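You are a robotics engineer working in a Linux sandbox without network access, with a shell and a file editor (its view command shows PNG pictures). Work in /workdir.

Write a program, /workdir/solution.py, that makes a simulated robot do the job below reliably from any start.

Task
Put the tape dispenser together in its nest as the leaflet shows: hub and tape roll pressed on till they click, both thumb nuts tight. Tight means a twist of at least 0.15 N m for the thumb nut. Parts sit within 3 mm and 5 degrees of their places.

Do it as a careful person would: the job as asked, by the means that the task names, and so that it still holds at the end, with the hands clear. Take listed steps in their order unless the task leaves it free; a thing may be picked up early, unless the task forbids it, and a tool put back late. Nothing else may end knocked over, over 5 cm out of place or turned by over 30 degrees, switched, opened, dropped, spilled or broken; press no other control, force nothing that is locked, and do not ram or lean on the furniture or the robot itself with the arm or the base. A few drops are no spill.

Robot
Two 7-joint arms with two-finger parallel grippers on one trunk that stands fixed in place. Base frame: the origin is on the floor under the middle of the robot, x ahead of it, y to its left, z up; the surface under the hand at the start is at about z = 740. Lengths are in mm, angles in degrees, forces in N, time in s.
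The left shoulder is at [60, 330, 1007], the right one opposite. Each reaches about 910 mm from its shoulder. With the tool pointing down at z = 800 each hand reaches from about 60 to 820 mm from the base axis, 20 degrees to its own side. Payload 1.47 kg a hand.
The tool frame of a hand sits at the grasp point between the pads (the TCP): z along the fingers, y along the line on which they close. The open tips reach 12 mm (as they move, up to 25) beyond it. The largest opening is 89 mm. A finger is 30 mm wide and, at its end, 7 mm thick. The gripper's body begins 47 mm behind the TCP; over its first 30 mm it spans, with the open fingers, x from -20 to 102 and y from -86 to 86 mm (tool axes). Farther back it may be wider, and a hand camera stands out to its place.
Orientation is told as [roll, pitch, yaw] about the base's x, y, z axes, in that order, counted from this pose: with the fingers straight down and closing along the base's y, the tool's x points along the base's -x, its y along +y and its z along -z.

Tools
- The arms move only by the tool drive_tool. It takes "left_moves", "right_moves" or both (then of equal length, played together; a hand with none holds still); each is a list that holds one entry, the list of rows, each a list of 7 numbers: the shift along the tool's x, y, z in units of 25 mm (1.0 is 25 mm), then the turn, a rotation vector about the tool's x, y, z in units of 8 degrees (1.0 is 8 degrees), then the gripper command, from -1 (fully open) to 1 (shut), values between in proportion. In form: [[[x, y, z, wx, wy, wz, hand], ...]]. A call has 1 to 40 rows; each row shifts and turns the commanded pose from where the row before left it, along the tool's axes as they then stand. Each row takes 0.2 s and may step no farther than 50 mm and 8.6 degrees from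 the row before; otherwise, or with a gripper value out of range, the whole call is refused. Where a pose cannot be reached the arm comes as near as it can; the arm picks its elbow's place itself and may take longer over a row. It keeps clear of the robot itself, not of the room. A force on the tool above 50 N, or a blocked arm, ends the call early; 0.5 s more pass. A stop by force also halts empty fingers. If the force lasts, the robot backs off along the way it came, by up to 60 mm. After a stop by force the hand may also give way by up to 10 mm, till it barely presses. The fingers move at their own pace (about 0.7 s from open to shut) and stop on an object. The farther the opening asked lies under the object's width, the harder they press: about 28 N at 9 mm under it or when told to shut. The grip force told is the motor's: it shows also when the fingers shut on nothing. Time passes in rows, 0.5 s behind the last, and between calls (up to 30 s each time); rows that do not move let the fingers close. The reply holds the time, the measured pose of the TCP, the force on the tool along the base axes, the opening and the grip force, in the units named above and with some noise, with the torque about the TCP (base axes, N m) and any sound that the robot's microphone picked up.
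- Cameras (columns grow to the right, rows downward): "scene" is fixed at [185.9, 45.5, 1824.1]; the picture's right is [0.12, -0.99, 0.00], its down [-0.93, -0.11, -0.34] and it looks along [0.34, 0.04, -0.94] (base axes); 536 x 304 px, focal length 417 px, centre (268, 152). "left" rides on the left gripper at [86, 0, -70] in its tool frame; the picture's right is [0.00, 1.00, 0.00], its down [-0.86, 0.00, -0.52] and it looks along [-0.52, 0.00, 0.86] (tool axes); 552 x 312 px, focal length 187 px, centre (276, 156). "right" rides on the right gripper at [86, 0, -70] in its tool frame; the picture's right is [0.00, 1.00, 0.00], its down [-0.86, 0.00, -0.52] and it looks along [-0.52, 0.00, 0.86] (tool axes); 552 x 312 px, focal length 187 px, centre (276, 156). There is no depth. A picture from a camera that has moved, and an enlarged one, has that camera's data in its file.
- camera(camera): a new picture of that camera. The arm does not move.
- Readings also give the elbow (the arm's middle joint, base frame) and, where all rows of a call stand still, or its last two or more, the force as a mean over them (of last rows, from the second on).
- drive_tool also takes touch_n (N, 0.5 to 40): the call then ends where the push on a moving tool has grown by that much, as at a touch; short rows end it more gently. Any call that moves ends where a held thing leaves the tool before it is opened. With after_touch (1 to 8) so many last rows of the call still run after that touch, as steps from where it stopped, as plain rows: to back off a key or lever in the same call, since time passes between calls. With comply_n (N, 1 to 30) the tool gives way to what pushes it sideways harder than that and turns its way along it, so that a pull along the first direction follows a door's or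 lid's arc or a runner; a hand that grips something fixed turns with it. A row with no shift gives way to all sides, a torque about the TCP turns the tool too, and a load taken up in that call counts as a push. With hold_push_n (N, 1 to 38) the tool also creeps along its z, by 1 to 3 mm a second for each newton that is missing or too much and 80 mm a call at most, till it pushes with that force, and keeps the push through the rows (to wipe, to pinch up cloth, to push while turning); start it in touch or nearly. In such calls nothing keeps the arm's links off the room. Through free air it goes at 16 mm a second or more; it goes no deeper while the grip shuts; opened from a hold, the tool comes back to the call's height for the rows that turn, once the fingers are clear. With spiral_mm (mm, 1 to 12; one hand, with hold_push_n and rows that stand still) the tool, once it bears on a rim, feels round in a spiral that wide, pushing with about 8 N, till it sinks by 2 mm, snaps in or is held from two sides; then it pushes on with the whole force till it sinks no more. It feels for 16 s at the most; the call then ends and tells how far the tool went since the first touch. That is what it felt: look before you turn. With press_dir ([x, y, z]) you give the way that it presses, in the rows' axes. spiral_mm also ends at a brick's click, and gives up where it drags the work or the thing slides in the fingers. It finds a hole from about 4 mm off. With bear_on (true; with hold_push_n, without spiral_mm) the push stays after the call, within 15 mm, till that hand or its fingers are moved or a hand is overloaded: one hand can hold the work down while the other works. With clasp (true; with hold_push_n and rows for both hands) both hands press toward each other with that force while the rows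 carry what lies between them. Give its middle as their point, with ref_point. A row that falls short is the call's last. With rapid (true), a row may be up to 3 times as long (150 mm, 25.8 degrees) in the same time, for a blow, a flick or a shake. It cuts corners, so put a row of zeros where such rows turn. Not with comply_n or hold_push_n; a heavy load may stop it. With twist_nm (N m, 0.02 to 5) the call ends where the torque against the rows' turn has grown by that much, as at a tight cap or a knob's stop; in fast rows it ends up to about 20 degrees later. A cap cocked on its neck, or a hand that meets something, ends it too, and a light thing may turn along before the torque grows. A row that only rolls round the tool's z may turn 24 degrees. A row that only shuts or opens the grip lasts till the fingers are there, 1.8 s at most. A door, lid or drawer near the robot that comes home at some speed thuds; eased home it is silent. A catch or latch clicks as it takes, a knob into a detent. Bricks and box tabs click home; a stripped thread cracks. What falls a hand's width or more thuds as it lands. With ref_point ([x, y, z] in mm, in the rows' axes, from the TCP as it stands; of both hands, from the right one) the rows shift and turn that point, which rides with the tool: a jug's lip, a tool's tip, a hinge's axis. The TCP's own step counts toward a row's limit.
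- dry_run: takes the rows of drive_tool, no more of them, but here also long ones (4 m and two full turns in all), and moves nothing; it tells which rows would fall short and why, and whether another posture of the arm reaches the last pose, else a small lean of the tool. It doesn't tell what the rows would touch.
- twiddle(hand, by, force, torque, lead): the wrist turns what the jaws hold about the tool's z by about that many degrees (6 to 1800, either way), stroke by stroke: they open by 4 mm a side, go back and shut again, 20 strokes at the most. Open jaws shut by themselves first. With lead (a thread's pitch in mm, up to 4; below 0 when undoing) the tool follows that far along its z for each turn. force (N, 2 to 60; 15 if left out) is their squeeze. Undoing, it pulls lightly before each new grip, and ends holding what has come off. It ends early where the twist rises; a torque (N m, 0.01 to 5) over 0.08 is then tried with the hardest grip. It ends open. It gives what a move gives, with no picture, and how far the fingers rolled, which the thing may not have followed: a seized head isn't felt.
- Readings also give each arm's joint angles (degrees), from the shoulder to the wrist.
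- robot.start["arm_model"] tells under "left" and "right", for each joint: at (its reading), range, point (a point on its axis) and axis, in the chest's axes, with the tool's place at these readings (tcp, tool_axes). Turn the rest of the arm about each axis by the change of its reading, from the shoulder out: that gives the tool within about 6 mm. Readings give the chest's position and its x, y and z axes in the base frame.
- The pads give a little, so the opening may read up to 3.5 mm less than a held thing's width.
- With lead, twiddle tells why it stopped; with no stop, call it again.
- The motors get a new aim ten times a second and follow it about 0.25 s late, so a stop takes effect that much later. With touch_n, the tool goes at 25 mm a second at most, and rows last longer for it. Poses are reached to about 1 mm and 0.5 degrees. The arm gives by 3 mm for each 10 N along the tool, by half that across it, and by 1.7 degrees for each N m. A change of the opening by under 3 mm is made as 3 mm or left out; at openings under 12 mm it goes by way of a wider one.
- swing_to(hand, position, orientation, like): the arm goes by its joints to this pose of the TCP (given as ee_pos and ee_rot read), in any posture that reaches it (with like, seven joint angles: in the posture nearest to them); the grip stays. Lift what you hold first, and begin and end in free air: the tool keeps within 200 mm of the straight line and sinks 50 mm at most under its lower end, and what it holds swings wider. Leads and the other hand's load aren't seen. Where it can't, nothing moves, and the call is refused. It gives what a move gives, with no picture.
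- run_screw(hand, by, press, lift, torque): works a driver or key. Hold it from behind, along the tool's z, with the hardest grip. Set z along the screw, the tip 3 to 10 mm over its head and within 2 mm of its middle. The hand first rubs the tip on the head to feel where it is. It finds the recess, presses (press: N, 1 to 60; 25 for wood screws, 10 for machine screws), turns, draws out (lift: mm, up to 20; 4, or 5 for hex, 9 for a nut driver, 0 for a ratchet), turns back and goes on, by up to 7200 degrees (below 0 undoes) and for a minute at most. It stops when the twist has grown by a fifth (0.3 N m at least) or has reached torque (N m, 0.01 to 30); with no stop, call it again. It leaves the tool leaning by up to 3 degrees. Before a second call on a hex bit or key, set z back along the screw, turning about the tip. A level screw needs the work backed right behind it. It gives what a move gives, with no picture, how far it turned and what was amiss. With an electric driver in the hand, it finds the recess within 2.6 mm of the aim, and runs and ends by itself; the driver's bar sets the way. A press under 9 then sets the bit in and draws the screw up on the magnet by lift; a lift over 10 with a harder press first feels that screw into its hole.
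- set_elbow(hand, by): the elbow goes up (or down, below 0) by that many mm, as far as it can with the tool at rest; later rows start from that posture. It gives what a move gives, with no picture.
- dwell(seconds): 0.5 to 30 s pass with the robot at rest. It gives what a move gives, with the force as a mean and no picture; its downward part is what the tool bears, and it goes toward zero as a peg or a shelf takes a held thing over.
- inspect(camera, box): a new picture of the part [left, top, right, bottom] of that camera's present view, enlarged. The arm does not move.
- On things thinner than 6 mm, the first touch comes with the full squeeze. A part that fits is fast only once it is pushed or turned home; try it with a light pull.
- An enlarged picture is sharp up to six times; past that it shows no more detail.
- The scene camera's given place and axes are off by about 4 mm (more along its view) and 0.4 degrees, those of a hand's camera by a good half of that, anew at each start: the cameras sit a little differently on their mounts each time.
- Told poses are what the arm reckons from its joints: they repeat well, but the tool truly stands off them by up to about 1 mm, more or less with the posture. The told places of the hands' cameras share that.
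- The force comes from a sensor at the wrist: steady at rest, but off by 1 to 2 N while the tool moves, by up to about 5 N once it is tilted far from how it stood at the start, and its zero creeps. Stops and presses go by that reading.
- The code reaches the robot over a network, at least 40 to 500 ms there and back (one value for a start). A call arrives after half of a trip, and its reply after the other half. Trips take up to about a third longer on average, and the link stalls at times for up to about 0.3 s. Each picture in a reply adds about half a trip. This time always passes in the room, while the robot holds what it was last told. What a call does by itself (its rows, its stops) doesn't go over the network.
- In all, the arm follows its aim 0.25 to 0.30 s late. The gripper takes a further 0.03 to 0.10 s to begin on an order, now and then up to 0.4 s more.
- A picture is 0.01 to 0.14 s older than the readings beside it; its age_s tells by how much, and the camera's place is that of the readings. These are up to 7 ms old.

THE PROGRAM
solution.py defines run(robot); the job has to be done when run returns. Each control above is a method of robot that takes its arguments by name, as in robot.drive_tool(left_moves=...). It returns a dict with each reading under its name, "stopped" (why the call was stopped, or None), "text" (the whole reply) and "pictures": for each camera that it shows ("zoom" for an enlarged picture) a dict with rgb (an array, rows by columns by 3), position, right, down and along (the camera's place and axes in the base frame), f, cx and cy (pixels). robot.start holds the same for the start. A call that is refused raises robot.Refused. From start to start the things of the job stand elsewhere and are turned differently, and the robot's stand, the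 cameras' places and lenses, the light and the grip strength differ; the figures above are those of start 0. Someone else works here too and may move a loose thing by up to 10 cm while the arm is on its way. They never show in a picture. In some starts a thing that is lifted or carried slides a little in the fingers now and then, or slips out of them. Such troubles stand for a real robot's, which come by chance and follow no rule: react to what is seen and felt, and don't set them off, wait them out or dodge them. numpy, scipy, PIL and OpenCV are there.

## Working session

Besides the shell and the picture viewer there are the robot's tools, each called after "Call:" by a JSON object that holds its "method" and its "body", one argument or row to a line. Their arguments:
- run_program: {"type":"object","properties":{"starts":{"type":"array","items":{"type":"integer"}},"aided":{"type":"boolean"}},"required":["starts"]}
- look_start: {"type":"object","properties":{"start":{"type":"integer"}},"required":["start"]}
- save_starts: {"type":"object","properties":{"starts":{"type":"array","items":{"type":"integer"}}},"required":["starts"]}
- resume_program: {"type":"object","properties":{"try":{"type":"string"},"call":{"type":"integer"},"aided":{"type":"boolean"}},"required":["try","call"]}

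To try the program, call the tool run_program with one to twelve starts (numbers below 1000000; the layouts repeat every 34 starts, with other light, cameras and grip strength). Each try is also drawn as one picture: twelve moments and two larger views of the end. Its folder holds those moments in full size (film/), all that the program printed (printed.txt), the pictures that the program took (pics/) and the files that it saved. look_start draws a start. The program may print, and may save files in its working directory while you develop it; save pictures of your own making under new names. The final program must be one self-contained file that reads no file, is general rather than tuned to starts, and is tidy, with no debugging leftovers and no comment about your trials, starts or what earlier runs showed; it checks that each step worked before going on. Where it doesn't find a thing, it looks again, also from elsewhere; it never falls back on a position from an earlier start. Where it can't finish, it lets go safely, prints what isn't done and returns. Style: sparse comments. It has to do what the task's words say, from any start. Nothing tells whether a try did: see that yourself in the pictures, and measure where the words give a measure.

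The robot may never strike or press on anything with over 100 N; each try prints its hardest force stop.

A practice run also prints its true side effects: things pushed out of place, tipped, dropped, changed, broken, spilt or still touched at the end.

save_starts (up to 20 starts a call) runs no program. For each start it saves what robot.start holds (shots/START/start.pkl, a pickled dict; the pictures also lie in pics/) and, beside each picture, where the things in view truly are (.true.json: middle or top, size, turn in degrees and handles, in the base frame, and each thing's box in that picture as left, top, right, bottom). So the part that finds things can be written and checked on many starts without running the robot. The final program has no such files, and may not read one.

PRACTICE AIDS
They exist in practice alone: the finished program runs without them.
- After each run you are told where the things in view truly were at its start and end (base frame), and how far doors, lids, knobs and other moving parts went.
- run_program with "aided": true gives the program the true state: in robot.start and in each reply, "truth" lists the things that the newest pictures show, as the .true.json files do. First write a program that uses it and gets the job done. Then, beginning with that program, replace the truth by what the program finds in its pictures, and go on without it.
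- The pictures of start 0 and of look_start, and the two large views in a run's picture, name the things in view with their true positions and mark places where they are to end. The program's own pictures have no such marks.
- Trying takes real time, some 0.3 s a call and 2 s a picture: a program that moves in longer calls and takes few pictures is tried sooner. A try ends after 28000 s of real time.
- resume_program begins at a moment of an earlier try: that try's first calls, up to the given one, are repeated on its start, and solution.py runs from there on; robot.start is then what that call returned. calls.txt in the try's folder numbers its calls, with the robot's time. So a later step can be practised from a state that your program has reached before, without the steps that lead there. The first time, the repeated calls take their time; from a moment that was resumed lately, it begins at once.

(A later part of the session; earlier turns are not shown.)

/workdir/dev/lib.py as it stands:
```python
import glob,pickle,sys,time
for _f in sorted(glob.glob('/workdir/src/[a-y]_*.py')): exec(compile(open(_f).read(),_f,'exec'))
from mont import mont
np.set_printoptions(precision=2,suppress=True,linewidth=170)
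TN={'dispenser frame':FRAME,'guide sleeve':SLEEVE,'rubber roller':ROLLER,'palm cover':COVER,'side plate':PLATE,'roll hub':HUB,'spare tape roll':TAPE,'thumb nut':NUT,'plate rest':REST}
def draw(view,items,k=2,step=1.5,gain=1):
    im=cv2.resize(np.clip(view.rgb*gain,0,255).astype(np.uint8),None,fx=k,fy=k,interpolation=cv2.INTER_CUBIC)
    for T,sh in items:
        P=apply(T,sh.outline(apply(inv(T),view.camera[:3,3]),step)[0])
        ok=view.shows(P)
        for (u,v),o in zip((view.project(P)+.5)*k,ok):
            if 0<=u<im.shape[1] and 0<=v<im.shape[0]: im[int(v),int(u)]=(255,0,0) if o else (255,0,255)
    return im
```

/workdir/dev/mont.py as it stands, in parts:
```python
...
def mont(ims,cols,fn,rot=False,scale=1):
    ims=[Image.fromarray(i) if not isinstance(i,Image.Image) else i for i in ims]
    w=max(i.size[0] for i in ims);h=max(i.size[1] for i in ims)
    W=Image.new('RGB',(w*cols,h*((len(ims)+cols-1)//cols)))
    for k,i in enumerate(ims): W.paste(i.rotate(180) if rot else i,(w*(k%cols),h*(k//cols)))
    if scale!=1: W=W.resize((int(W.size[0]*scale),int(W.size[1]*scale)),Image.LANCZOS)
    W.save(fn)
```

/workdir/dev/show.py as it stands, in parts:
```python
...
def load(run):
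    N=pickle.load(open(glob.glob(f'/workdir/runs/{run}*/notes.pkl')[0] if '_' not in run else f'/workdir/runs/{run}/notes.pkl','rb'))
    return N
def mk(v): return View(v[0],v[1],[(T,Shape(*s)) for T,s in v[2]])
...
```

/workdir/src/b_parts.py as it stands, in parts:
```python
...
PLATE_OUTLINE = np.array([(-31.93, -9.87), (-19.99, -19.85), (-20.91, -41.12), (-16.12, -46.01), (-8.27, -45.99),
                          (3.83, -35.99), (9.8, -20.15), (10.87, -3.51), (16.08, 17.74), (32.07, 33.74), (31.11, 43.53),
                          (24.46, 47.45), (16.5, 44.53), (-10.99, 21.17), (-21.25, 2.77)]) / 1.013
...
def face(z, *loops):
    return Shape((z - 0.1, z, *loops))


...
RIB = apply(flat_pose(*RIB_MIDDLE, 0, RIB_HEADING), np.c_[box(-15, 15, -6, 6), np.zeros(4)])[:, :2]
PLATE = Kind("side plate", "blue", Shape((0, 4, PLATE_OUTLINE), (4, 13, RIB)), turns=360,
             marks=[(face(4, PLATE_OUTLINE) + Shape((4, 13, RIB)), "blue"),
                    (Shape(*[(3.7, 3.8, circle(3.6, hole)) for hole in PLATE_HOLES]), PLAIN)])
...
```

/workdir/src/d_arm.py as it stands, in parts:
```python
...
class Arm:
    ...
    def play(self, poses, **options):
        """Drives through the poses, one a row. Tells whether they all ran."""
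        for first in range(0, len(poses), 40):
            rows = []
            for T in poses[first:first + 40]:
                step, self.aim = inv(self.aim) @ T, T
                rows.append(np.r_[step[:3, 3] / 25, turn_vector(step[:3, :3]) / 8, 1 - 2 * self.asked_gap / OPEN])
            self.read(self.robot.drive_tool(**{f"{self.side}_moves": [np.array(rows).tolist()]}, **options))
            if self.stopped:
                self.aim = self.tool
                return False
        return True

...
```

```bash
cd /workdir && for f in runs/019*/log.txt runs/025*/log.txt; do echo $f $(awk '/# plan thumb/{p=1} /# cover/{if(p)exit} /truth palm/{if(p)printf "%d ",$NF+90} /# stroke/{printf "."}' $f); done | cut -c6-230
```

```text
019_start34/log.txt -1 .-2 -2 .-3 -3 ...-3 .-3 -3 .-3 .........-3 ..............-4 ....-2 .-2 .-3 ...-4 .....-4 ........-4 ..-3 ....
019_start37/log.txt 0 .-1 ....-1 ........-2 ........-2 -2 ..-2 .......-3 ..-3 -3 ..-4 -4 .-4 ...........-4 ....-3 ..........
019_start39/log.txt .-1 ..............-2 .............-1 -2 ..-2 .-2 ...-3 ..-3 ....-4 .-4 ...-4 ....-4 ....-3 -3 ......-3 ....
019_start40/log.txt .......................-3 .-4 ...-4 -4 ...-3 ..-3 ...-4 .-4 .......-3 .-4 ........-5 ...
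019_start41/log.txt .-1 .-2 ....-2 ......-2 ...-2 -3 .......-3 .-3 .........-4 -4 ......-2 .-2 ..-3 .....-4 .....-4 ....-4 ......
019_start42/log.txt 0 0 0 0 .-1 .-1 -1 .....-2 .......-2 ...-2 .-3 -2 .-3 .........-4 ...-3 ...............-4 .-4 .-3 -2 .....-4 .......
019_start43/log.txt .....1 .1 ..0 ......0 ........0 ..........-1 ...-1 .-2 ...-1 ........-1 ......-2 ...-3 .-3 ...-3 -3 ..
019_start44/log.txt 1 .1 ...0 ....0 .0 ........0 ...-1 .-1 .........-2 -2 .-2 -2 .-2 -3 ...-3 .-3 .-3 .-3 ...-4 .-3 ..-4 ....-2 ..-3 ..-3 .-4 ......-3
019_start45/log.txt 1 0 .......0 ..-1 -1 ..............-2 .....-2 ..-2 ..-3 .-3 .-3 ..-3 -3 -4 .-4 -4 ..................
019_start46/log.txt 1 ......1 .1 .1 .0 0 .0 ..................0 .-1 -2 .....-2 .-3 -4 .-3 .-4 .-3 ..-3 .-3 ..-4 ....-3 -3 ................
019_start47/log.txt
019_start48/log.txt 1 1 .....0 ...................0 .......-1 .0 -1 ....-1 ..-2 .-1 .-2 -2 .-2 ........-3 .-2 -3 .-3 ...-4 .-4 ..-4 -4 ...
025_start68/log.txt 1 0 ..1 .0 ..-1 .-1 ..0 .-1 ......-2 .-2 ..........-3 ....-3 .....-2 -2 .-2 .....-3 ........-3 ...-3 ...
025_start69/log.txt 0 0 .....-1 .-1 ..0 ........-1 .....-2 ..-2 -2 .-2 ..-3 ...-3 ..-3 .-3 .-4 .-4 ....-3 ....-3 .............-4 ......
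025_start70/log.txt -1 .-1 -1 .-2 ........-2 ........-2 .....-3 .-3 ......-3 ......-4 .-4 ......-3 .........-2 ..........
025_start71/log.txt 1 ..........0 ............0 .....-1 .....0 -1 .-1 -2 .-3 .-3 .-3 -4 .-4 .-4 .-4 ........-3 ..-3 .-2 ..........
025_start72/log.txt ......0 ...0 .1 ................-1 .....-1 .-1 -2 -2 .-2 .-3 -3 ..-3 -3 -4 -3 .-4 ......-3 ...-4 ...-3 .-4 ......-4 .-5 ...
025_start73/log.txt 0 .....0 .-1 .-1 ......0 ...................-2 .-2 -3 ....-2 -3 ...-3 .-3 .....-4 .-4 .-3 -4 .-3 ........-4 .-4 ...
025_start74/log.txt 0 .-1 -1 ..-1 .-1 ...-1 ...-2 ..-2 ..-2 ...-3 -2 -3 ...-2 .......-2 ...-3 ....-3 ..-4 .-4 .-4 .-4 .....-4 ...-3 .0 ..-1 .-1 ..-2 ...-3 -3 ......
025_start75/log.txt 0 0 ..0 ..........-1 0 ..0 .-1 -1 ....-1 .-1 ..-2 .-2 .-2 ..-3 -3 .-3 .....-4 ....-3 ...........-3 ..-3 ....-4 ..
025_start76/log.txt .........-3 .......-3 ................-4 .-4 .........-4 ..-3 ..-4 .......-4 .......
025_start77/log.txt .....................................-2 -3 -3 .........-3 ....-4 ..-3 ..-4 .-4 .
025_start78/log.txt 0 ..0 ..-1 .0 .-1 -1 ...........-2 ....-2 ...-2 .-3 -3 .....-4 .-4 .-4 .........-3 .-4 .-3 ........-2 .-2 ....
025_start99/log.txt -2 .-4 .-3 .-4 ......-4 ........................-4 ................-4 .-4 ....-2 ..........
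```

```bash
cd /workdir && cat dev/show.py && cd dev && python show.py 025_start72 34,52
```

```text
from lib import *
KN={k.name:k for k in KINDS}
def load(run):
    N=pickle.load(open(glob.glob(f'/workdir/runs/{run}*/notes.pkl')[0] if '_' not in run else f'/workdir/runs/{run}/notes.pkl','rb'))
    return N
def mk(v): return View(v[0],v[1],[(T,Shape(*s)) for T,s in v[2]])
if __name__=='__main__':
    N=load(sys.argv[1]); ims=[]
    for i in sys.argv[2].split(','):
        n=N[int(i)]
        for v in n['views']:
            v=mk(v); ims.append(draw(v,[(T,m[0]) for T,k in n['items'] for m in KN[k].marks]+[(T,Shape(*s)) for T,s in n.get('shapes',[])],k=1,step=.7 if n['tag']=='post' else 2,gain=float(sys.argv[3]) if len(sys.argv)>3 else 1))
    mont(ims,min(3,len(ims)),'/workdir/dev/a.png')
```

View /workdir/dev/a.png

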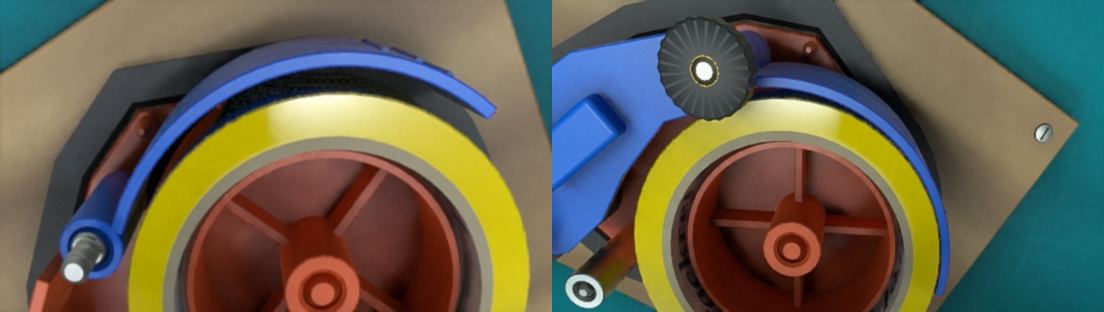

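```bash
cd /workdir && n=$(grep -n "# cover" runs/025_start69/log.txt | sed -n 2p | cut -d: -f1); tail -n +$n runs/025_start69/log.txt | grep -v "truth [^p]" | sed 's/drive_tool //; s/_moves//' | sed -E 's/ \[[^ ]*\] \| / | /' | cut -c1-170 | head -36
```

```text
# cover <0.3 -2.7 0.1|0.0 0.0 -3.1> [0.96] @52
615 right=4 -> t=860.3 [593.3,-98.2,864.2] [0.2,-0.1,-156.6] [-0.1,0.5,0.2] [-0.09,0.0,0.0] 0.0 | 
616 right=3 touch_n=10 -> t=861.8 [592.9,-98.0,845.7] [0.2,-0.2,-156.5] [0.0,0.6,0.3] [-0.1,0.01,0.0] 0.0 | 
617 right=2 -> t=862.8 [592.9,-98.1,843.7] [0.2,-0.1,-156.5] [0.0,0.4,0.3] [-0.07,0.0,-0.01] 0.0 | 
618 right=2 -> t=863.8 [593.1,-97.9,840.3] [0.2,-0.1,-156.5] [0.0,0.3,0.4] [-0.06,0.02,0.0] 0.0 | 
619 right=2 -> t=864.8 [592.7,-97.7,836.7] [0.2,-0.1,-156.5] [0.1,0.5,0.2] [-0.09,0.03,0.0] 0.0 | 
# settled [0.12 -0.11 0.00] [-0.23 0.33 0.00]
620 right=6 touch_n=4.00 -> t=866.5 [592.7,-97.9,824.5] [0.1,0.0,-156.5] [-0.3,1.1,3.0] [-0.04,-0.01,0.0] 0.0 | 
621 right=10 touch_n=8 -> t=869.1 [599.6,-96.7,824.3] [0.1,-0.3,-156.6] [-3.3,-2.7,5.1] [-0.05,0.06,0.04] 0.0 | 
  truth palm cover (627.0, -35.0, 783.0) tilt 0 yaw -90.0
# nudge <-1.6 1.7 -1.3|-0.1 -0.3 0.2> [-3.30 -2.70 5.10]
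622 right=4 -> t=870.5 [597.0,-98.4,824.1] [0.2,-0.1,-156.5] [-0.1,0.5,0.1] [-0.08,0.01,-0.01] 0.0 | 
623 right=7 -> t=872.5 [597.2,-99.1,864.1] [0.2,-0.1,-156.6] [0.1,0.5,0.1] [-0.09,0.02,-0.01] 0.0 | 
624 right=1 -> t=874.0 [597.2,-99.0,864.0] [0.2,-0.1,-156.5] [0.1,0.4,0.1] [-0.07,0.02,-0.01] 88.7 | 
625 right=4 -> t=875.4 [584.4,-58.3,907.9] [0.2,-0.1,-152.9] [-0.2,0.4,0.0] [-0.07,-0.01,0.0] 88.7 | 
626 inspect camera=right box=[180 40 360 141] -> t=None  | 
# cover <0.1 -1.7 0.0|0.0 0.0 -1.7> [0.96] @53
627 right=4 -> t=876.9 [594.7,-97.6,864.0] [-0.1,-0.1,-156.2] [0.0,0.5,0.2] [-0.08,0.02,0.0] 0.0 | 
628 right=3 touch_n=10 -> t=878.4 [594.2,-97.8,846.0] [0.0,-0.1,-156.2] [0.1,0.6,0.3] [-0.1,0.02,0.0] 0.0 | 
629 right=2 -> t=879.4 [594.5,-96.9,843.0] [0.0,-0.1,-156.2] [0.1,0.5,0.2] [-0.09,0.03,-0.01] 0.0 | 
630 right=2 -> t=880.4 [594.7,-97.1,840.0] [0.0,-0.1,-156.2] [0.0,0.5,0.3] [-0.08,0.02,0.0] 0.0 | 
631 right=2 -> t=881.3 [594.8,-96.9,836.8] [0.0,-0.1,-156.2] [-0.1,0.5,0.4] [-0.09,0.02,-0.01] 0.0 | 
# settled [-0.20 -0.13 0.00] [0.15 0.41 0.00]
632 right=6 touch_n=4.00 -> t=883.2 [595.2,-96.9,824.7] [0.0,-0.1,-156.2] [-0.2,0.1,0.9] [-0.06,0.03,0.0] 0.0 | TOUCH
633 right=7 -> t=885.2 [595.5,-96.5,863.9] [0.0,-0.1,-156.2] [0.0,0.4,0.0] [-0.07,0.02,-0.01] 0.0 | 
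634 right=1 -> t=886.6 [595.5,-96.5,863.8] [0.0,-0.1,-156.2] [0.0,0.4,0.1] [-0.07,0.02,-0.01] 88.7 | 
635 right=4 -> t=888.0 [584.1,-57.6,907.7] [0.0,0.0,-152.8] [0.0,0.3,0.2] [-0.06,0.0,-0.01] 88.7 | 
636 inspect camera=right box=[182 40 361 141] -> t=None  | 
# cover <0.1 -1.8 0.0|0.0 0.0 -1.7> [0.96] @54
637 right=4 -> t=889.5 [594.4,-97.6,863.6] [0.0,-0.1,-156.5] [-0.1,0.4,0.1] [-0.07,0.01,0.0] 0.0 | 
638 right=3 touch_n=10 -> t=891.0 [594.0,-97.6,845.6] [0.0,-0.2,-156.4] [0.0,0.5,0.3] [-0.08,0.01,-0.01] 0.0 | 
639 right=2 -> t=891.9 [595.0,-96.2,842.8] [0.0,-0.1,-156.4] [-0.1,0.5,0.3] [-0.09,0.0,0.0] 0.0 | 
640 right=2 -> t=892.9 [594.5,-97.5,839.5] [0.0,-0.1,-156.4] [-0.1,0.4,0.1] [-0.07,0.0,0.0] 0.0 | 
641 right=2 -> t=893.9 [594.7,-97.4,837.4] [0.0,-0.1,-156.4] [-0.1,0.4,0.2] [-0.07,0.01,0.0] 0.0 | 
# settled [-0.13 0.36 -0.00] [0.05 0.37 0.00]
642 right=6 touch_n=4.00 -> t=895.6 [594.9,-97.3,824.4] [0.0,-0.1,-156.4] [-0.3,-0.1,2.5] [-0.04,0.06,0.01] 0.0 | 
```

```bash
cd /workdir && n=$(grep -n "# cover" runs/025_start75/log.txt | sed -n 3p | cut -d: -f1); tail -n +$((n-2)) runs/025_start75/log.txt | grep -v "truth [^p]" | sed 's/drive_tool //; s/_moves//' | cut -c1-330 | head -9;  n=$(grep -n "fell short" runs/025_start74/log.txt | sed -n 1p | cut -d: -f1); tail -n +$((n-7)) runs/025_start74/log.txt | grep -v "truth" | sed 's/drive_tool //; s/_moves//' | cut -c1-330 | head -16
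```

```text
614 left=12 -> t=963.0 [635.0,-9.7,908.0] [0.0,0.2,149.5] [-0.3,-0.1,0.0] [0.02,-0.03,0.01] 88.9 [28.3,43.8,3.9,63.5,-2.9,72.5,1.5] | 
615 inspect camera=left box=[210 47 358 131] -> t=None  | 
# cover <0.7 -2.6 0.1|0.0 0.0 -3.1> [0.94] @53
616 left=10 -> t=965.7 [639.9,-90.7,866.4] [0.0,0.1,-160.4] [-0.1,-0.4,0.3] [0.07,0.0,0.01] 0.0 [36.5,70.0,-2.8,23.7,2.6,86.3,55.0] | left hand out of reach, approached as far as the arm can: row 8 (row 8: the arm is stretched; short by 5.0 mm and 2.0 degrees)
617 left=3 touch_n=10 -> t=967.4 [639.0,-89.7,848.5] [-0.1,0.0,-160.4] [-0.2,-0.5,0.3] [0.08,-0.02,0.0] 0.0 [36.3,65.9,-1.0,34.1,0.9,80.0,55.3] | 
# TROUBLE the left arm fell short 
618 left=5 -> t=969.1 [639.4,-90.3,864.1] [0.0,0.0,-160.4] [-0.1,-0.1,0.3] [0.03,0.0,0.01] 0.0 [36.2,68.2,-1.0,27.4,0.9,84.4,55.3] | 
619 left=1 -> t=970.6 [639.4,-90.3,864.2] [0.0,0.0,-160.4] [-0.1,-0.3,0.2] [0.05,-0.01,0.01] 88.9 [36.2,68.1,-1.0,27.5,0.9,84.4,55.3] | 
620 left=9 -> t=973.1 [635.1,-9.6,907.7] [0.0,0.3,149.6] [-0.4,-0.1,0.2] [0.02,-0.05,0.01] 88.9 [26.6,44.0,6.7,63.5,-4.8,72.5,2.5] | 
# closed 30.00 <-0.3 0.0 0.9|-0.2 -0.3 -0.1>
301 right=5 -> t=489.1 [782.2,-252.0,790.4] [1.3,1.7,-165.6] [-0.3,0.1,0.8] [-0.02,-0.04,0.0] 30.0 [5.6,69.2,2.4,38.1,-3.5,70.9,-6.9] | 
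302 right=18 -> t=490.6 [780.8,-251.5,860.1] [1.3,1.6,-165.5] [0.0,0.1,0.4] [-0.01,0.01,0.01] 30.0 [6.2,72.2,2.1,21.0,-3.1,85.0,-7.4] | right hand out of reach, approached as far as the arm can: row 3 (row 3: the arm is stretched; short by 11.0 mm and 0.0 degrees)
# TROUBLE the right arm fell short 
303 right=5 -> t=492.5 [779.7,-251.8,869.9] [1.3,1.8,-165.5] [0.0,0.2,0.6] [-0.04,0.0,0.0] 30.0 [6.3,69.3,1.2,24.9,-2.2,83.9,-7.5] | 
304 right=3 -> t=493.4 [779.7,-251.8,869.8] [1.3,1.7,-165.5] [0.0,0.3,0.6] [-0.05,0.0,0.0] 30.0 [6.3,69.3,1.2,24.9,-2.2,83.9,-7.5] | right hand out of reach, approached as far as the arm can: row 1 (row 1: the arm is stretched; short by 10.0 mm and 0.0 degrees)
# TROUBLE the right arm fell short 
305 right=5 -> t=495.3 [778.9,-251.9,879.7] [1.4,1.9,-165.5] [0.0,0.2,0.6] [-0.02,0.01,0.0] 30.0 [6.4,68.9,0.9,24.0,-2.0,85.1,-7.6] | 
306 right=2 -> t=496.6 [778.1,-252.8,880.0] [1.9,1.7,-165.5] [-0.1,0.2,0.7] [-0.03,-0.01,0.0] 30.0 [6.7,72.0,-0.3,18.3,-1.3,87.8,-7.8] | 
307 inspect camera=right box=[194 147 354 238] -> t=None  | 
# in hand <1.9 -0.2 0.5|-0.2 -2.0 0.4> 0.82 30.00 @37
308 right=4 touch_n=6 -> t=501.5 [776.4,-254.1,787.2] [1.6,3.7,-165.0] [0.0,0.2,1.0] [-0.04,0.02,0.0] 30.0 [7.0,62.1,-1.4,52.2,0.2,61.9,-8.6] | 
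309 right=9 touch_n=3 -> t=503.8 [777.8,-254.2,781.8] [1.6,3.7,-165.0] [0.0,0.1,1.3] [-0.03,-0.02,0.0] 30.0 [7.0,63.0,-1.4,51.2,0.2,61.8,-8.6] | TOUCH
310 right=1 -> t=505.0 [776.5,-254.0,781.7] [1.6,3.7,-165.0] [-0.1,0.5,0.8] [-0.07,-0.02,0.0] 40.0 [7.0,62.7,-1.4,52.0,0.2,61.5,-8.6] | 
311 right=11 -> t=507.9 [775.3,-253.8,865.8] [1.6,3.7,-165.0] [0.0,0.3,1.0] [-0.05,0.01,-0.01] 40.0 [7.0,57.8,-1.3,47.0,0.1,71.4,-8.6] | 
312 right=1 -> t=509.7 [775.3,-253.8,865.7] [1.6,3.7,-165.0] [-0.1,0.2,0.8] [-0.02,-0.01,0.0] 88.8 [7.0,57.8,-1.3,47.0,0.1,71.4,-8.6] | 
```

```bash
cd /workdir && for r in 76 99 71; do echo == $r; awk '/# plan side/{p=1} /# plan thumb/{p=0} p' runs/025_start$r/log.txt | grep -E "^# (plan|sight|closed|in hand|frame|down|spiral|confirm|TROU)" | sed -E 's/-0\.0([ |>])/0\1/g; s/([ |<])0\.0([ |>])/\10\2/g' | cut -c1-130 | head -48; done
```

```text
== 76
# plan side plate  5.06 right 64.70 0.00 30 <593.1 -17.2 809.0|0 0.0 -90.1>
# sight side plate <498.8 -66.2 746.9|-12.4 -10.6 45.9> <-0.6 0.1 0.4|-0.4 0.7 0> [0.97 0.95] @32
# closed 12.10 <-0.2 -0.2 -0.1|0 0 0>
# in hand <1.0 -0.3 -1.4|-0.3 1.3 0.2> 0.89 12.10 @33
# frame <-0.6 -0.4 0|0 0 -0.2> [0.87] @34
# in hand <0.9 -0.1 -1.1|-0.3 0.5 -0.2> 0.88 12.10 @35
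# down <1.0 0.9 8.0|-0.1 -0.1 0.2> [1.50 -0.40 -0.10]
# down <0.7 1.1 3.6|0.1 -0.2 0> [0.20 -0.80 2.70]
# frame <0.2 -0.1 0|0 0.0 -0.1> [0.88] @36
# in hand <0.2 0 -0.3|-0.2 0.4 -0.2> 0.85 12.10 @37
# down <0.4 0.9 4.3|-0.1 0 0.1> [1.20 0.00 1.70]
# down <0.1 1.0 4.1|0.2 -0.1 0> [1.90 -0.70 1.70]
# spiral <1.1 4.6 4.0|0.2 0.4 -1.3> [-5.80 2.70 8.30]
# frame <0.4 -0.1 0|0 0.0 -0.1> [0.89] @38
# in hand <0.1 0 -0.5|-0.1 0.4 -0.3> 0.84 12.10 @39
# down <0.3 1.2 7.1|0.1 -0.4 0.3> [1.50 -0.80 0.00]
# down <-0.1 1.7 4.1|0.7 -0.6 0.2> [-0.50 -2.00 7.30]
# spiral <0.9 3.3 3.8|0.5 -0.1 1.0> [-2.00 3.10 8.20]
# frame <0.4 0.1 0|0 0 -0.2> [0.91] @40
# in hand <0.5 0.2 0.3|-0.2 -0.5 0.1> 0.81 12.10 @41
# down <-0.3 -0.5 18.7|0.1 -0.2 -0.3> [0.50 -0.30 1.30]
# spiral <1.0 1.5 3.0|0.8 0.3 1.6> [0.50 -0.50 1.90]
# TROUBLE the side plate does not go on 
# in hand <-0.8 -0.3 0.4|0 1.2 0.4> 0.89 12.10 @42
# plan side plate  6.62 left 154.70 0.00 48 <594.0 -18.0 809.0|0 0 -90.0>
# sight side plate <501.0 -69.4 747.4|-12.8 -13.5 44.8> <-1.8 -1.3 0.2|-0.6 -0.9 -0.3> [0.98 0.97] @45
# closed 29.90 <-0.5 0 -0.2|0.1 0.3 -0.1>
# in hand <2.8 -0.3 -0.1|-0.5 -4.1 0.7> 0.64 29.90 @46
# frame <-0.1 -0.5 0|0 0 0.3> [0.74] @47
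# in hand <0.1 -0.1 -0.2|-0.4 0.1 -0.3> 0.64 29.90 @48
# down <1.0 -0.5 3.2|0 -0.2 -0.1> [-0.50 -2.90 1.10]
# down <1.1 -0.3 3.1|-0.1 0 -0.1> [-0.80 -2.90 1.30]
# frame <-1.2 -0.1 0|0 0 0.3> [0.65] @49
# in hand <0.1 -0.2 -0.1|-0.4 -0.1 -0.1> 0.62 29.90 @50
# down <-0.2 0.6 16.4|0.1 -0.3 -0.1> [-0.50 -0.20 1.30]
# spiral <3.7 -1.6 2.2|0.4 1.4 0.3> [0.30 0.40 1.70]
# confirm <2.3 -0.5 0.9|0 1.1 1.0> 0.79 @51
== 99
# plan side plate  4.06 left 64.70 0.00 30 <592.7 180.7 809.0|0 0 -89.6>
# sight side plate <731.1 -41.1 754.4|-4.8 -17.7 -2.6> <0.5 0.3 2.8|1.8 -4.4 -0.9> [0.94 0.94] @35
# closed 12.00 <0.3 -0.2 0.3|0.3 0.3 -0.1>
# in hand <1.0 -0.2 -1.2|-0.2 1.0 0.1> 0.87 12.00 @36
# frame <-0.4 0.1 0|0 0 0> [0.87] @37
# in hand <0.3 0 -0.5|-0.1 0.4 -0.1> 0.86 12.00 @38
# down <0.4 1.0 4.2|0.3 -0.1 0> [0.00 0.30 1.60]
# down <0.1 1.7 4.0|0.3 -0.3 -0.1> [0.00 0.10 3.00]
# frame <-0.1 -0.4 0|0 0 -0.1> [0.86] @39
# in hand <-0.1 0 0.1|-0.1 0.1 0> 0.85 12.00 @40
# down <0.3 1.2 4.3|0.1 0.1 -0.1> [0.10 0.00 1.50]
# down <0.6 1.5 4.2|0.3 -0.1 0.2> [0.50 0.00 0.90]
# spiral <1.0 3.0 3.3|1.3 -0.2 -0.2> [-3.90 2.30 7.60]
# frame <0.3 0.1 0|0 0.0 -0.1> [0.90] @41
# in hand <0.3 0.1 -0.5|-0.2 0.3 -0.1> 0.86 12.00 @42
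# down <0.3 1.0 4.6|0.1 0.2 -0.2> [0.10 0.40 1.20]
# down <0.2 1.8 4.8|0.1 0.2 -0.3> [0.00 0.30 1.90]
# spiral <0.3 3.8 4.0|0.3 0 0.5> [-5.10 3.80 9.10]
# frame <0.1 0 0|0 0.0 -0.2> [0.89] @43
# in hand <0.1 -0.1 -0.3|-0.1 0.7 0> 0.84 12.00 @44
# down <0.4 0.8 9.6|0 0 0.3> [1.80 -0.50 -0.50]
# down <0.3 1.0 5.2|0.1 -0.1 0.3> [0.40 0.20 1.80]
# spiral <-1.4 3.5 4.1|-0.2 -0.7 1.4> [-7.40 -2.20 10.20]
# TROUBLE the side plate does not go on 
# in hand <0.1 0.1 1.0|-0.1 -0.3 0.2> 0.80 12.00 @45
# plan side plate  6.07 left 154.70 0.00 48 <593.7 180.0 809.0|0 0 -90.0>
# sight side plate <730.5 -43.3 753.2|-5.3 -17.6 -2.6> <-0.6 -0.9 0.3|-0.7 -1.4 0.1> [0.96 0.93] @48
# closed 30.00 <0.4 0.1 0.2|-0.2 0 0>
# in hand <2.4 0 -0.4|-0.3 -4.5 0.5> 0.56 30.00 @49
# frame <-1.2 -0.2 0|0.0 0 0.4> [0.67] @50
# in hand <0.1 -0.2 -0.2|-0.3 -0.1 -0.1> 0.58 30.00 @51
# down <0.2 0.1 16.0|-0.1 0.4 -0.2> [0.20 0.30 0.40]
# frame <-0.8 -0.1 0|0 0 0.3> [0.70] @52
# in hand <0.2 -0.1 -0.3|-0.2 0.2 -0.1> 0.57 30.00 @53
# down <1.7 -0.2 14.3|-0.3 -0.1 0.3> [-0.50 -0.30 -0.30]
# spiral <1.3 0 1.6|0.5 0.7 0.8> [-4.20 0.20 10.30]
# confirm <0.3 0.2 1.1|0.1 0.5 1.1> 0.77 @54
== 71
# plan side plate  10.81 right 154.70 0.00 48 <593.6 30.5 809.0|0 0 -89.2>
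# sight side plate <580.3 -211.7 751.2|-12.1 4.1 102.2> <3.2 -1.5 5.8|-6.6 0.4 4.5> [0.96 0.96] @31
# closed 30.00 <-0.8 0 0.0|0.1 0 0.5>
# in hand <2.1 -0.4 1.4|-0.4 -5.6 0.8> 0.72 30.00 @32
# frame <0.5 -0.5 0|0 0 0.2> [0.78] @33
# in hand <0.4 0.3 -0.5|0.1 0.8 -0.7> 0.67 30.00 @34
# down <-0.9 0.4 14.2|-0.1 0 0.4> [1.50 1.10 -0.90]
# frame <-0.1 -0.2 0|0 0 0.0> [0.65] @35
# in hand <0.3 0.3 -0.7|0.1 0.4 -0.3> 0.68 30.00 @36
# down <0.4 -0.6 17.2|-0.2 -0.3 0> [0.30 0.40 0.10]
# spiral <-1.9 1.2 0.9|0.2 -0.2 1.2> [0.20 0.30 0.40]
# confirm <-1.9 1.6 3.3|-0.1 -0.2 -1.0> 0.65 @37
```

```bash
cd /workdir && for r in 76 99 71; do echo == $r; awk '/# plan side/{p=1} /# plan thumb/{p=0} p' runs/025_start$r/log.txt | awk '/truth side/{t=$0} /^# (down|spiral|confirm)/{print $2,$3,$4,$5,$6,$7, t}' | sed 's/truth side plate//' ; done; for f in runs/019*/log.txt runs/025*/log.txt; do echo $f $(awk '/# plan side/{p=1} /# plan thumb/{p=0} p' $f | awk '/# plan/{printf " P%s",$(NF-8)} /# in hand/{printf " %s%s",$4,$6} /# down/{printf " D%s",$5}' | sed -E 's/\|[^ ]*//g; s/<//g'); done | cut -c6-200
```

```text
== 76
down <1.0 0.9 8.0|-0.1 -0.1 0.2>    (593.0, -18.0, 821.0) tilt 2 yaw -90.0
down <0.7 1.1 3.6|0.1 -0.2 -0.0>    (593.0, -18.0, 817.0) tilt 2 yaw -90.0
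down <0.4 0.9 4.3|-0.1 -0.0 0.1>    (593.0, -18.0, 832.0) tilt 2 yaw -90.0
down <0.1 1.0 4.1|0.2 -0.1 -0.0>    (593.0, -18.0, 832.0) tilt 2 yaw -90.0
spiral <1.1 4.6 4.0|0.2 0.4 -1.3>    (597.0, -19.0, 817.0) tilt 1 yaw -92.0
down <0.3 1.2 7.1|0.1 -0.4 0.3>    (593.0, -18.0, 819.0) tilt 1 yaw -90.0
down <-0.1 1.7 4.1|0.7 -0.6 0.2>    (593.0, -18.0, 816.0) tilt 1 yaw -90.0
spiral <0.9 3.3 3.8|0.5 -0.1 1.0>    (595.0, -19.0, 816.0) tilt 0 yaw -90.0
down <-0.3 -0.5 18.7|0.1 -0.2 -0.3>    (591.0, -17.0, 832.0) tilt 0 yaw -91.0
spiral <1.0 1.5 3.0|0.8 0.3 1.6>    (593.0, -19.0, 816.0) tilt 1 yaw -89.0
down <1.0 -0.5 3.2|0.0 -0.2 -0.1>    (594.0, -17.0, 818.0) tilt 5 yaw -89.0
down <1.1 -0.3 3.1|-0.1 -0.0 -0.1>    (594.0, -17.0, 818.0) tilt 5 yaw -89.0
down <-0.2 0.6 16.4|0.1 -0.3 -0.1>    (595.0, -15.0, 831.0) tilt 5 yaw -89.0
spiral <3.7 -1.6 2.2|0.4 1.4 0.3>    (593.0, -19.0, 817.0) tilt 3 yaw -89.0
confirm <2.3 -0.5 0.9|0.0 1.1 1.0>    (593.0, -19.0, 817.0) tilt 3 yaw -89.0
== 99
down <0.4 1.0 4.2|0.3 -0.1 -0.0>    (593.0, 182.0, 817.0) tilt 1 yaw -90.0
down <0.1 1.7 4.0|0.3 -0.3 -0.1>    (594.0, 182.0, 817.0) tilt 1 yaw -90.0
down <0.3 1.2 4.3|0.1 0.1 -0.1>    (594.0, 181.0, 817.0) tilt 2 yaw -90.0
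down <0.6 1.5 4.2|0.3 -0.1 0.2>    (594.0, 181.0, 817.0) tilt 1 yaw -90.0
spiral <1.0 3.0 3.3|1.3 -0.2 -0.2>    (595.0, 181.0, 816.0) tilt 0 yaw -90.0
down <0.3 1.0 4.6|0.1 0.2 -0.2>    (593.0, 182.0, 817.0) tilt 2 yaw -91.0
down <0.2 1.8 4.8|0.1 0.2 -0.3>    (594.0, 182.0, 817.0) tilt 2 yaw -91.0
spiral <0.3 3.8 4.0|0.3 -0.0 0.5>    (596.0, 181.0, 817.0) tilt 1 yaw -90.0
down <0.4 0.8 9.6|-0.0 -0.0 0.3>    (593.0, 181.0, 822.0) tilt 2 yaw -90.0
down <0.3 1.0 5.2|0.1 -0.1 0.3>    (593.0, 181.0, 817.0) tilt 2 yaw -90.0
spiral <-1.4 3.5 4.1|-0.2 -0.7 1.4>    (596.0, 183.0, 816.0) tilt 1 yaw -89.0
down <0.2 0.1 16.0|-0.1 0.4 -0.2>    (594.0, 184.0, 831.0) tilt 4 yaw -89.0
down <1.7 -0.2 14.3|-0.3 -0.1 0.3>    (595.0, 182.0, 829.0) tilt 5 yaw -89.0
spiral <1.3 0.0 1.6|0.5 0.7 0.8>    (595.0, 182.0, 816.0) tilt 1 yaw -89.0
confirm <0.3 0.2 1.1|0.1 0.5 1.1>    (594.0, 182.0, 816.0) tilt 1 yaw -89.0
== 71
down <-0.9 0.4 14.2|-0.1 0.0 0.4>    (593.0, 30.0, 830.0) tilt 5 yaw -90.0
down <0.4 -0.6 17.2|-0.2 -0.3 -0.0>    (592.0, 29.0, 832.0) tilt 4 yaw -91.0
spiral <-1.9 1.2 0.9|0.2 -0.2 1.2>    (594.0, 31.0, 816.0) tilt 4 yaw -89.0
confirm <-1.9 1.6 3.3|-0.1 -0.2 -1.0>    (594.0, 31.0, 816.0) tilt 2 yaw -90.0
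019_start34/log.txt Pright 0.9-2.5 Pleft 0.6-0.1 0.2-0.3 D1.8
019_start37/log.txt Pright 2.4-0.3 0.2-0.2 D16.5 -0.40.5 D0.6
019_start39/log.txt Pright 1.5-0.2 0.2-0.0 D2.1
019_start40/log.txt Pright Pright 0.10.8 Pright 1.4-2.2 0.3-0.6 D4.2 D3.5 0.2-0.2 D16.4
019_start41/log.txt Pleft Pleft -0.2-0.9 0.0-0.3 D3.5 D2.9
019_start42/log.txt Pright 0.70.9 0.7-0.6 D3.0
019_start43/log.txt Pright 1.40.3 0.10.1 D0.3
019_start44/log.txt Pright 1.3-1.7 0.2-0.2 D3.3 D2.9
019_start45/log.txt Pleft 0.1-1.8 0.5-0.9 D3.2 D2.9
019_start46/log.txt Pright 1.32.2 0.00.1 D0.5
019_start47/log.txt
019_start48/log.txt Pright 2.00.9 0.00.1 D-0.3
025_start68/log.txt Pright Pright Pright 0.1-0.7 Pleft 0.1-0.8 0.2-0.2 D1.7
025_start69/log.txt Pright Pright 0.7-0.8 0.3-0.5 D2.6
025_start70/log.txt Pleft 1.9-0.9 0.30.4 D12.7 D1.5
025_start71/log.txt Pright 2.11.4 0.4-0.5 D14.2 0.3-0.7 D17.2
025_start72/log.txt Pright 0.7-0.8 0.2-0.3 D2.2
025_start73/log.txt Pright 0.3-0.3 0.1-0.2 D2.4
025_start74/log.txt Pright 1.90.5 Pright 1.90.4 Pright 0.5-0.5 0.0-0.1 D2.8
025_start75/log.txt Pleft 0.1-0.3 Pleft 0.2-0.0 -0.2-0.5 D0.9 Pright -0.20.2 0.1-0.1 D1.3 Pright -0.30.5 -0.00.1 D6.1 Pleft -0.0-0.3 -0.00.0 D0.4 Pleft -0.50.6 -0.20.2 D-0.1 Pleft -0.84.0 Pright 
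025_start76/log.txt Pright 1.0-1.4 0.9-1.1 D8.0 D3.6 0.2-0.3 D4.3 D4.1 0.1-0.5 D7.1 D4.1 0.50.3 D18.7 -0.80.4 Pleft 2.8-0.1 0.1-0.2 D3.2 D3.1 0.1-0.1 D16.4
025_start77/log.txt Pright 1.32.2 0.10.0 D-0.6
025_start78/log.txt Pright 0.5-0.8 0.2-0.4 D2.3
025_start99/log.txt Pleft 1.0-1.2 0.3-0.5 D4.2 D4.0 -0.10.1 D4.3 D4.2 0.3-0.5 D4.6 D4.8 0.1-0.3 D9.6 D5.2 0.11.0 Pleft 2.4-0.4 0.1-0.2 D16.0 0.2-0.3 D14.3
```

```bash
cd /workdir/dev && python show.py 025_start99 37,42,49,50
```

```text
(no output)
```

View /workdir/dev/a.png

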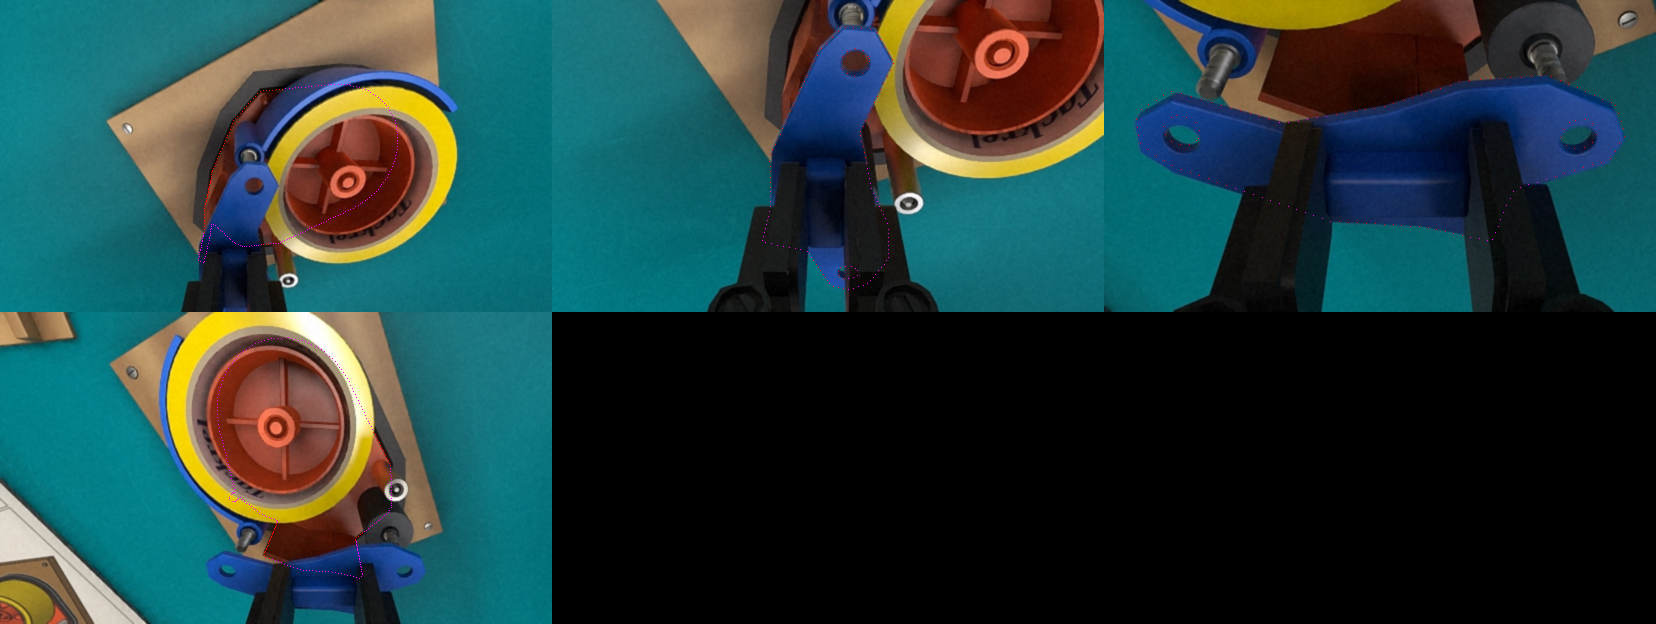

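```bash
cd /workdir/dev && cat > t14.py <<'EOF'
from show import *
N=load('025_start99'); ims=[]
for i in (36,49):
    n=N[i]; v=mk(n['views'][0]); T=n['tool']@n['held']
    ims.append(draw(v,[(T,m[0]) for m in PLATE.marks]+[(T,face(0.1,PLATE_OUTLINE)),(T,face(13,RIB))],k=3,step=.5,gain=1.8))
mont(ims,1,'a.png')
EOF
python t14.py
```

```text
(no output)
```

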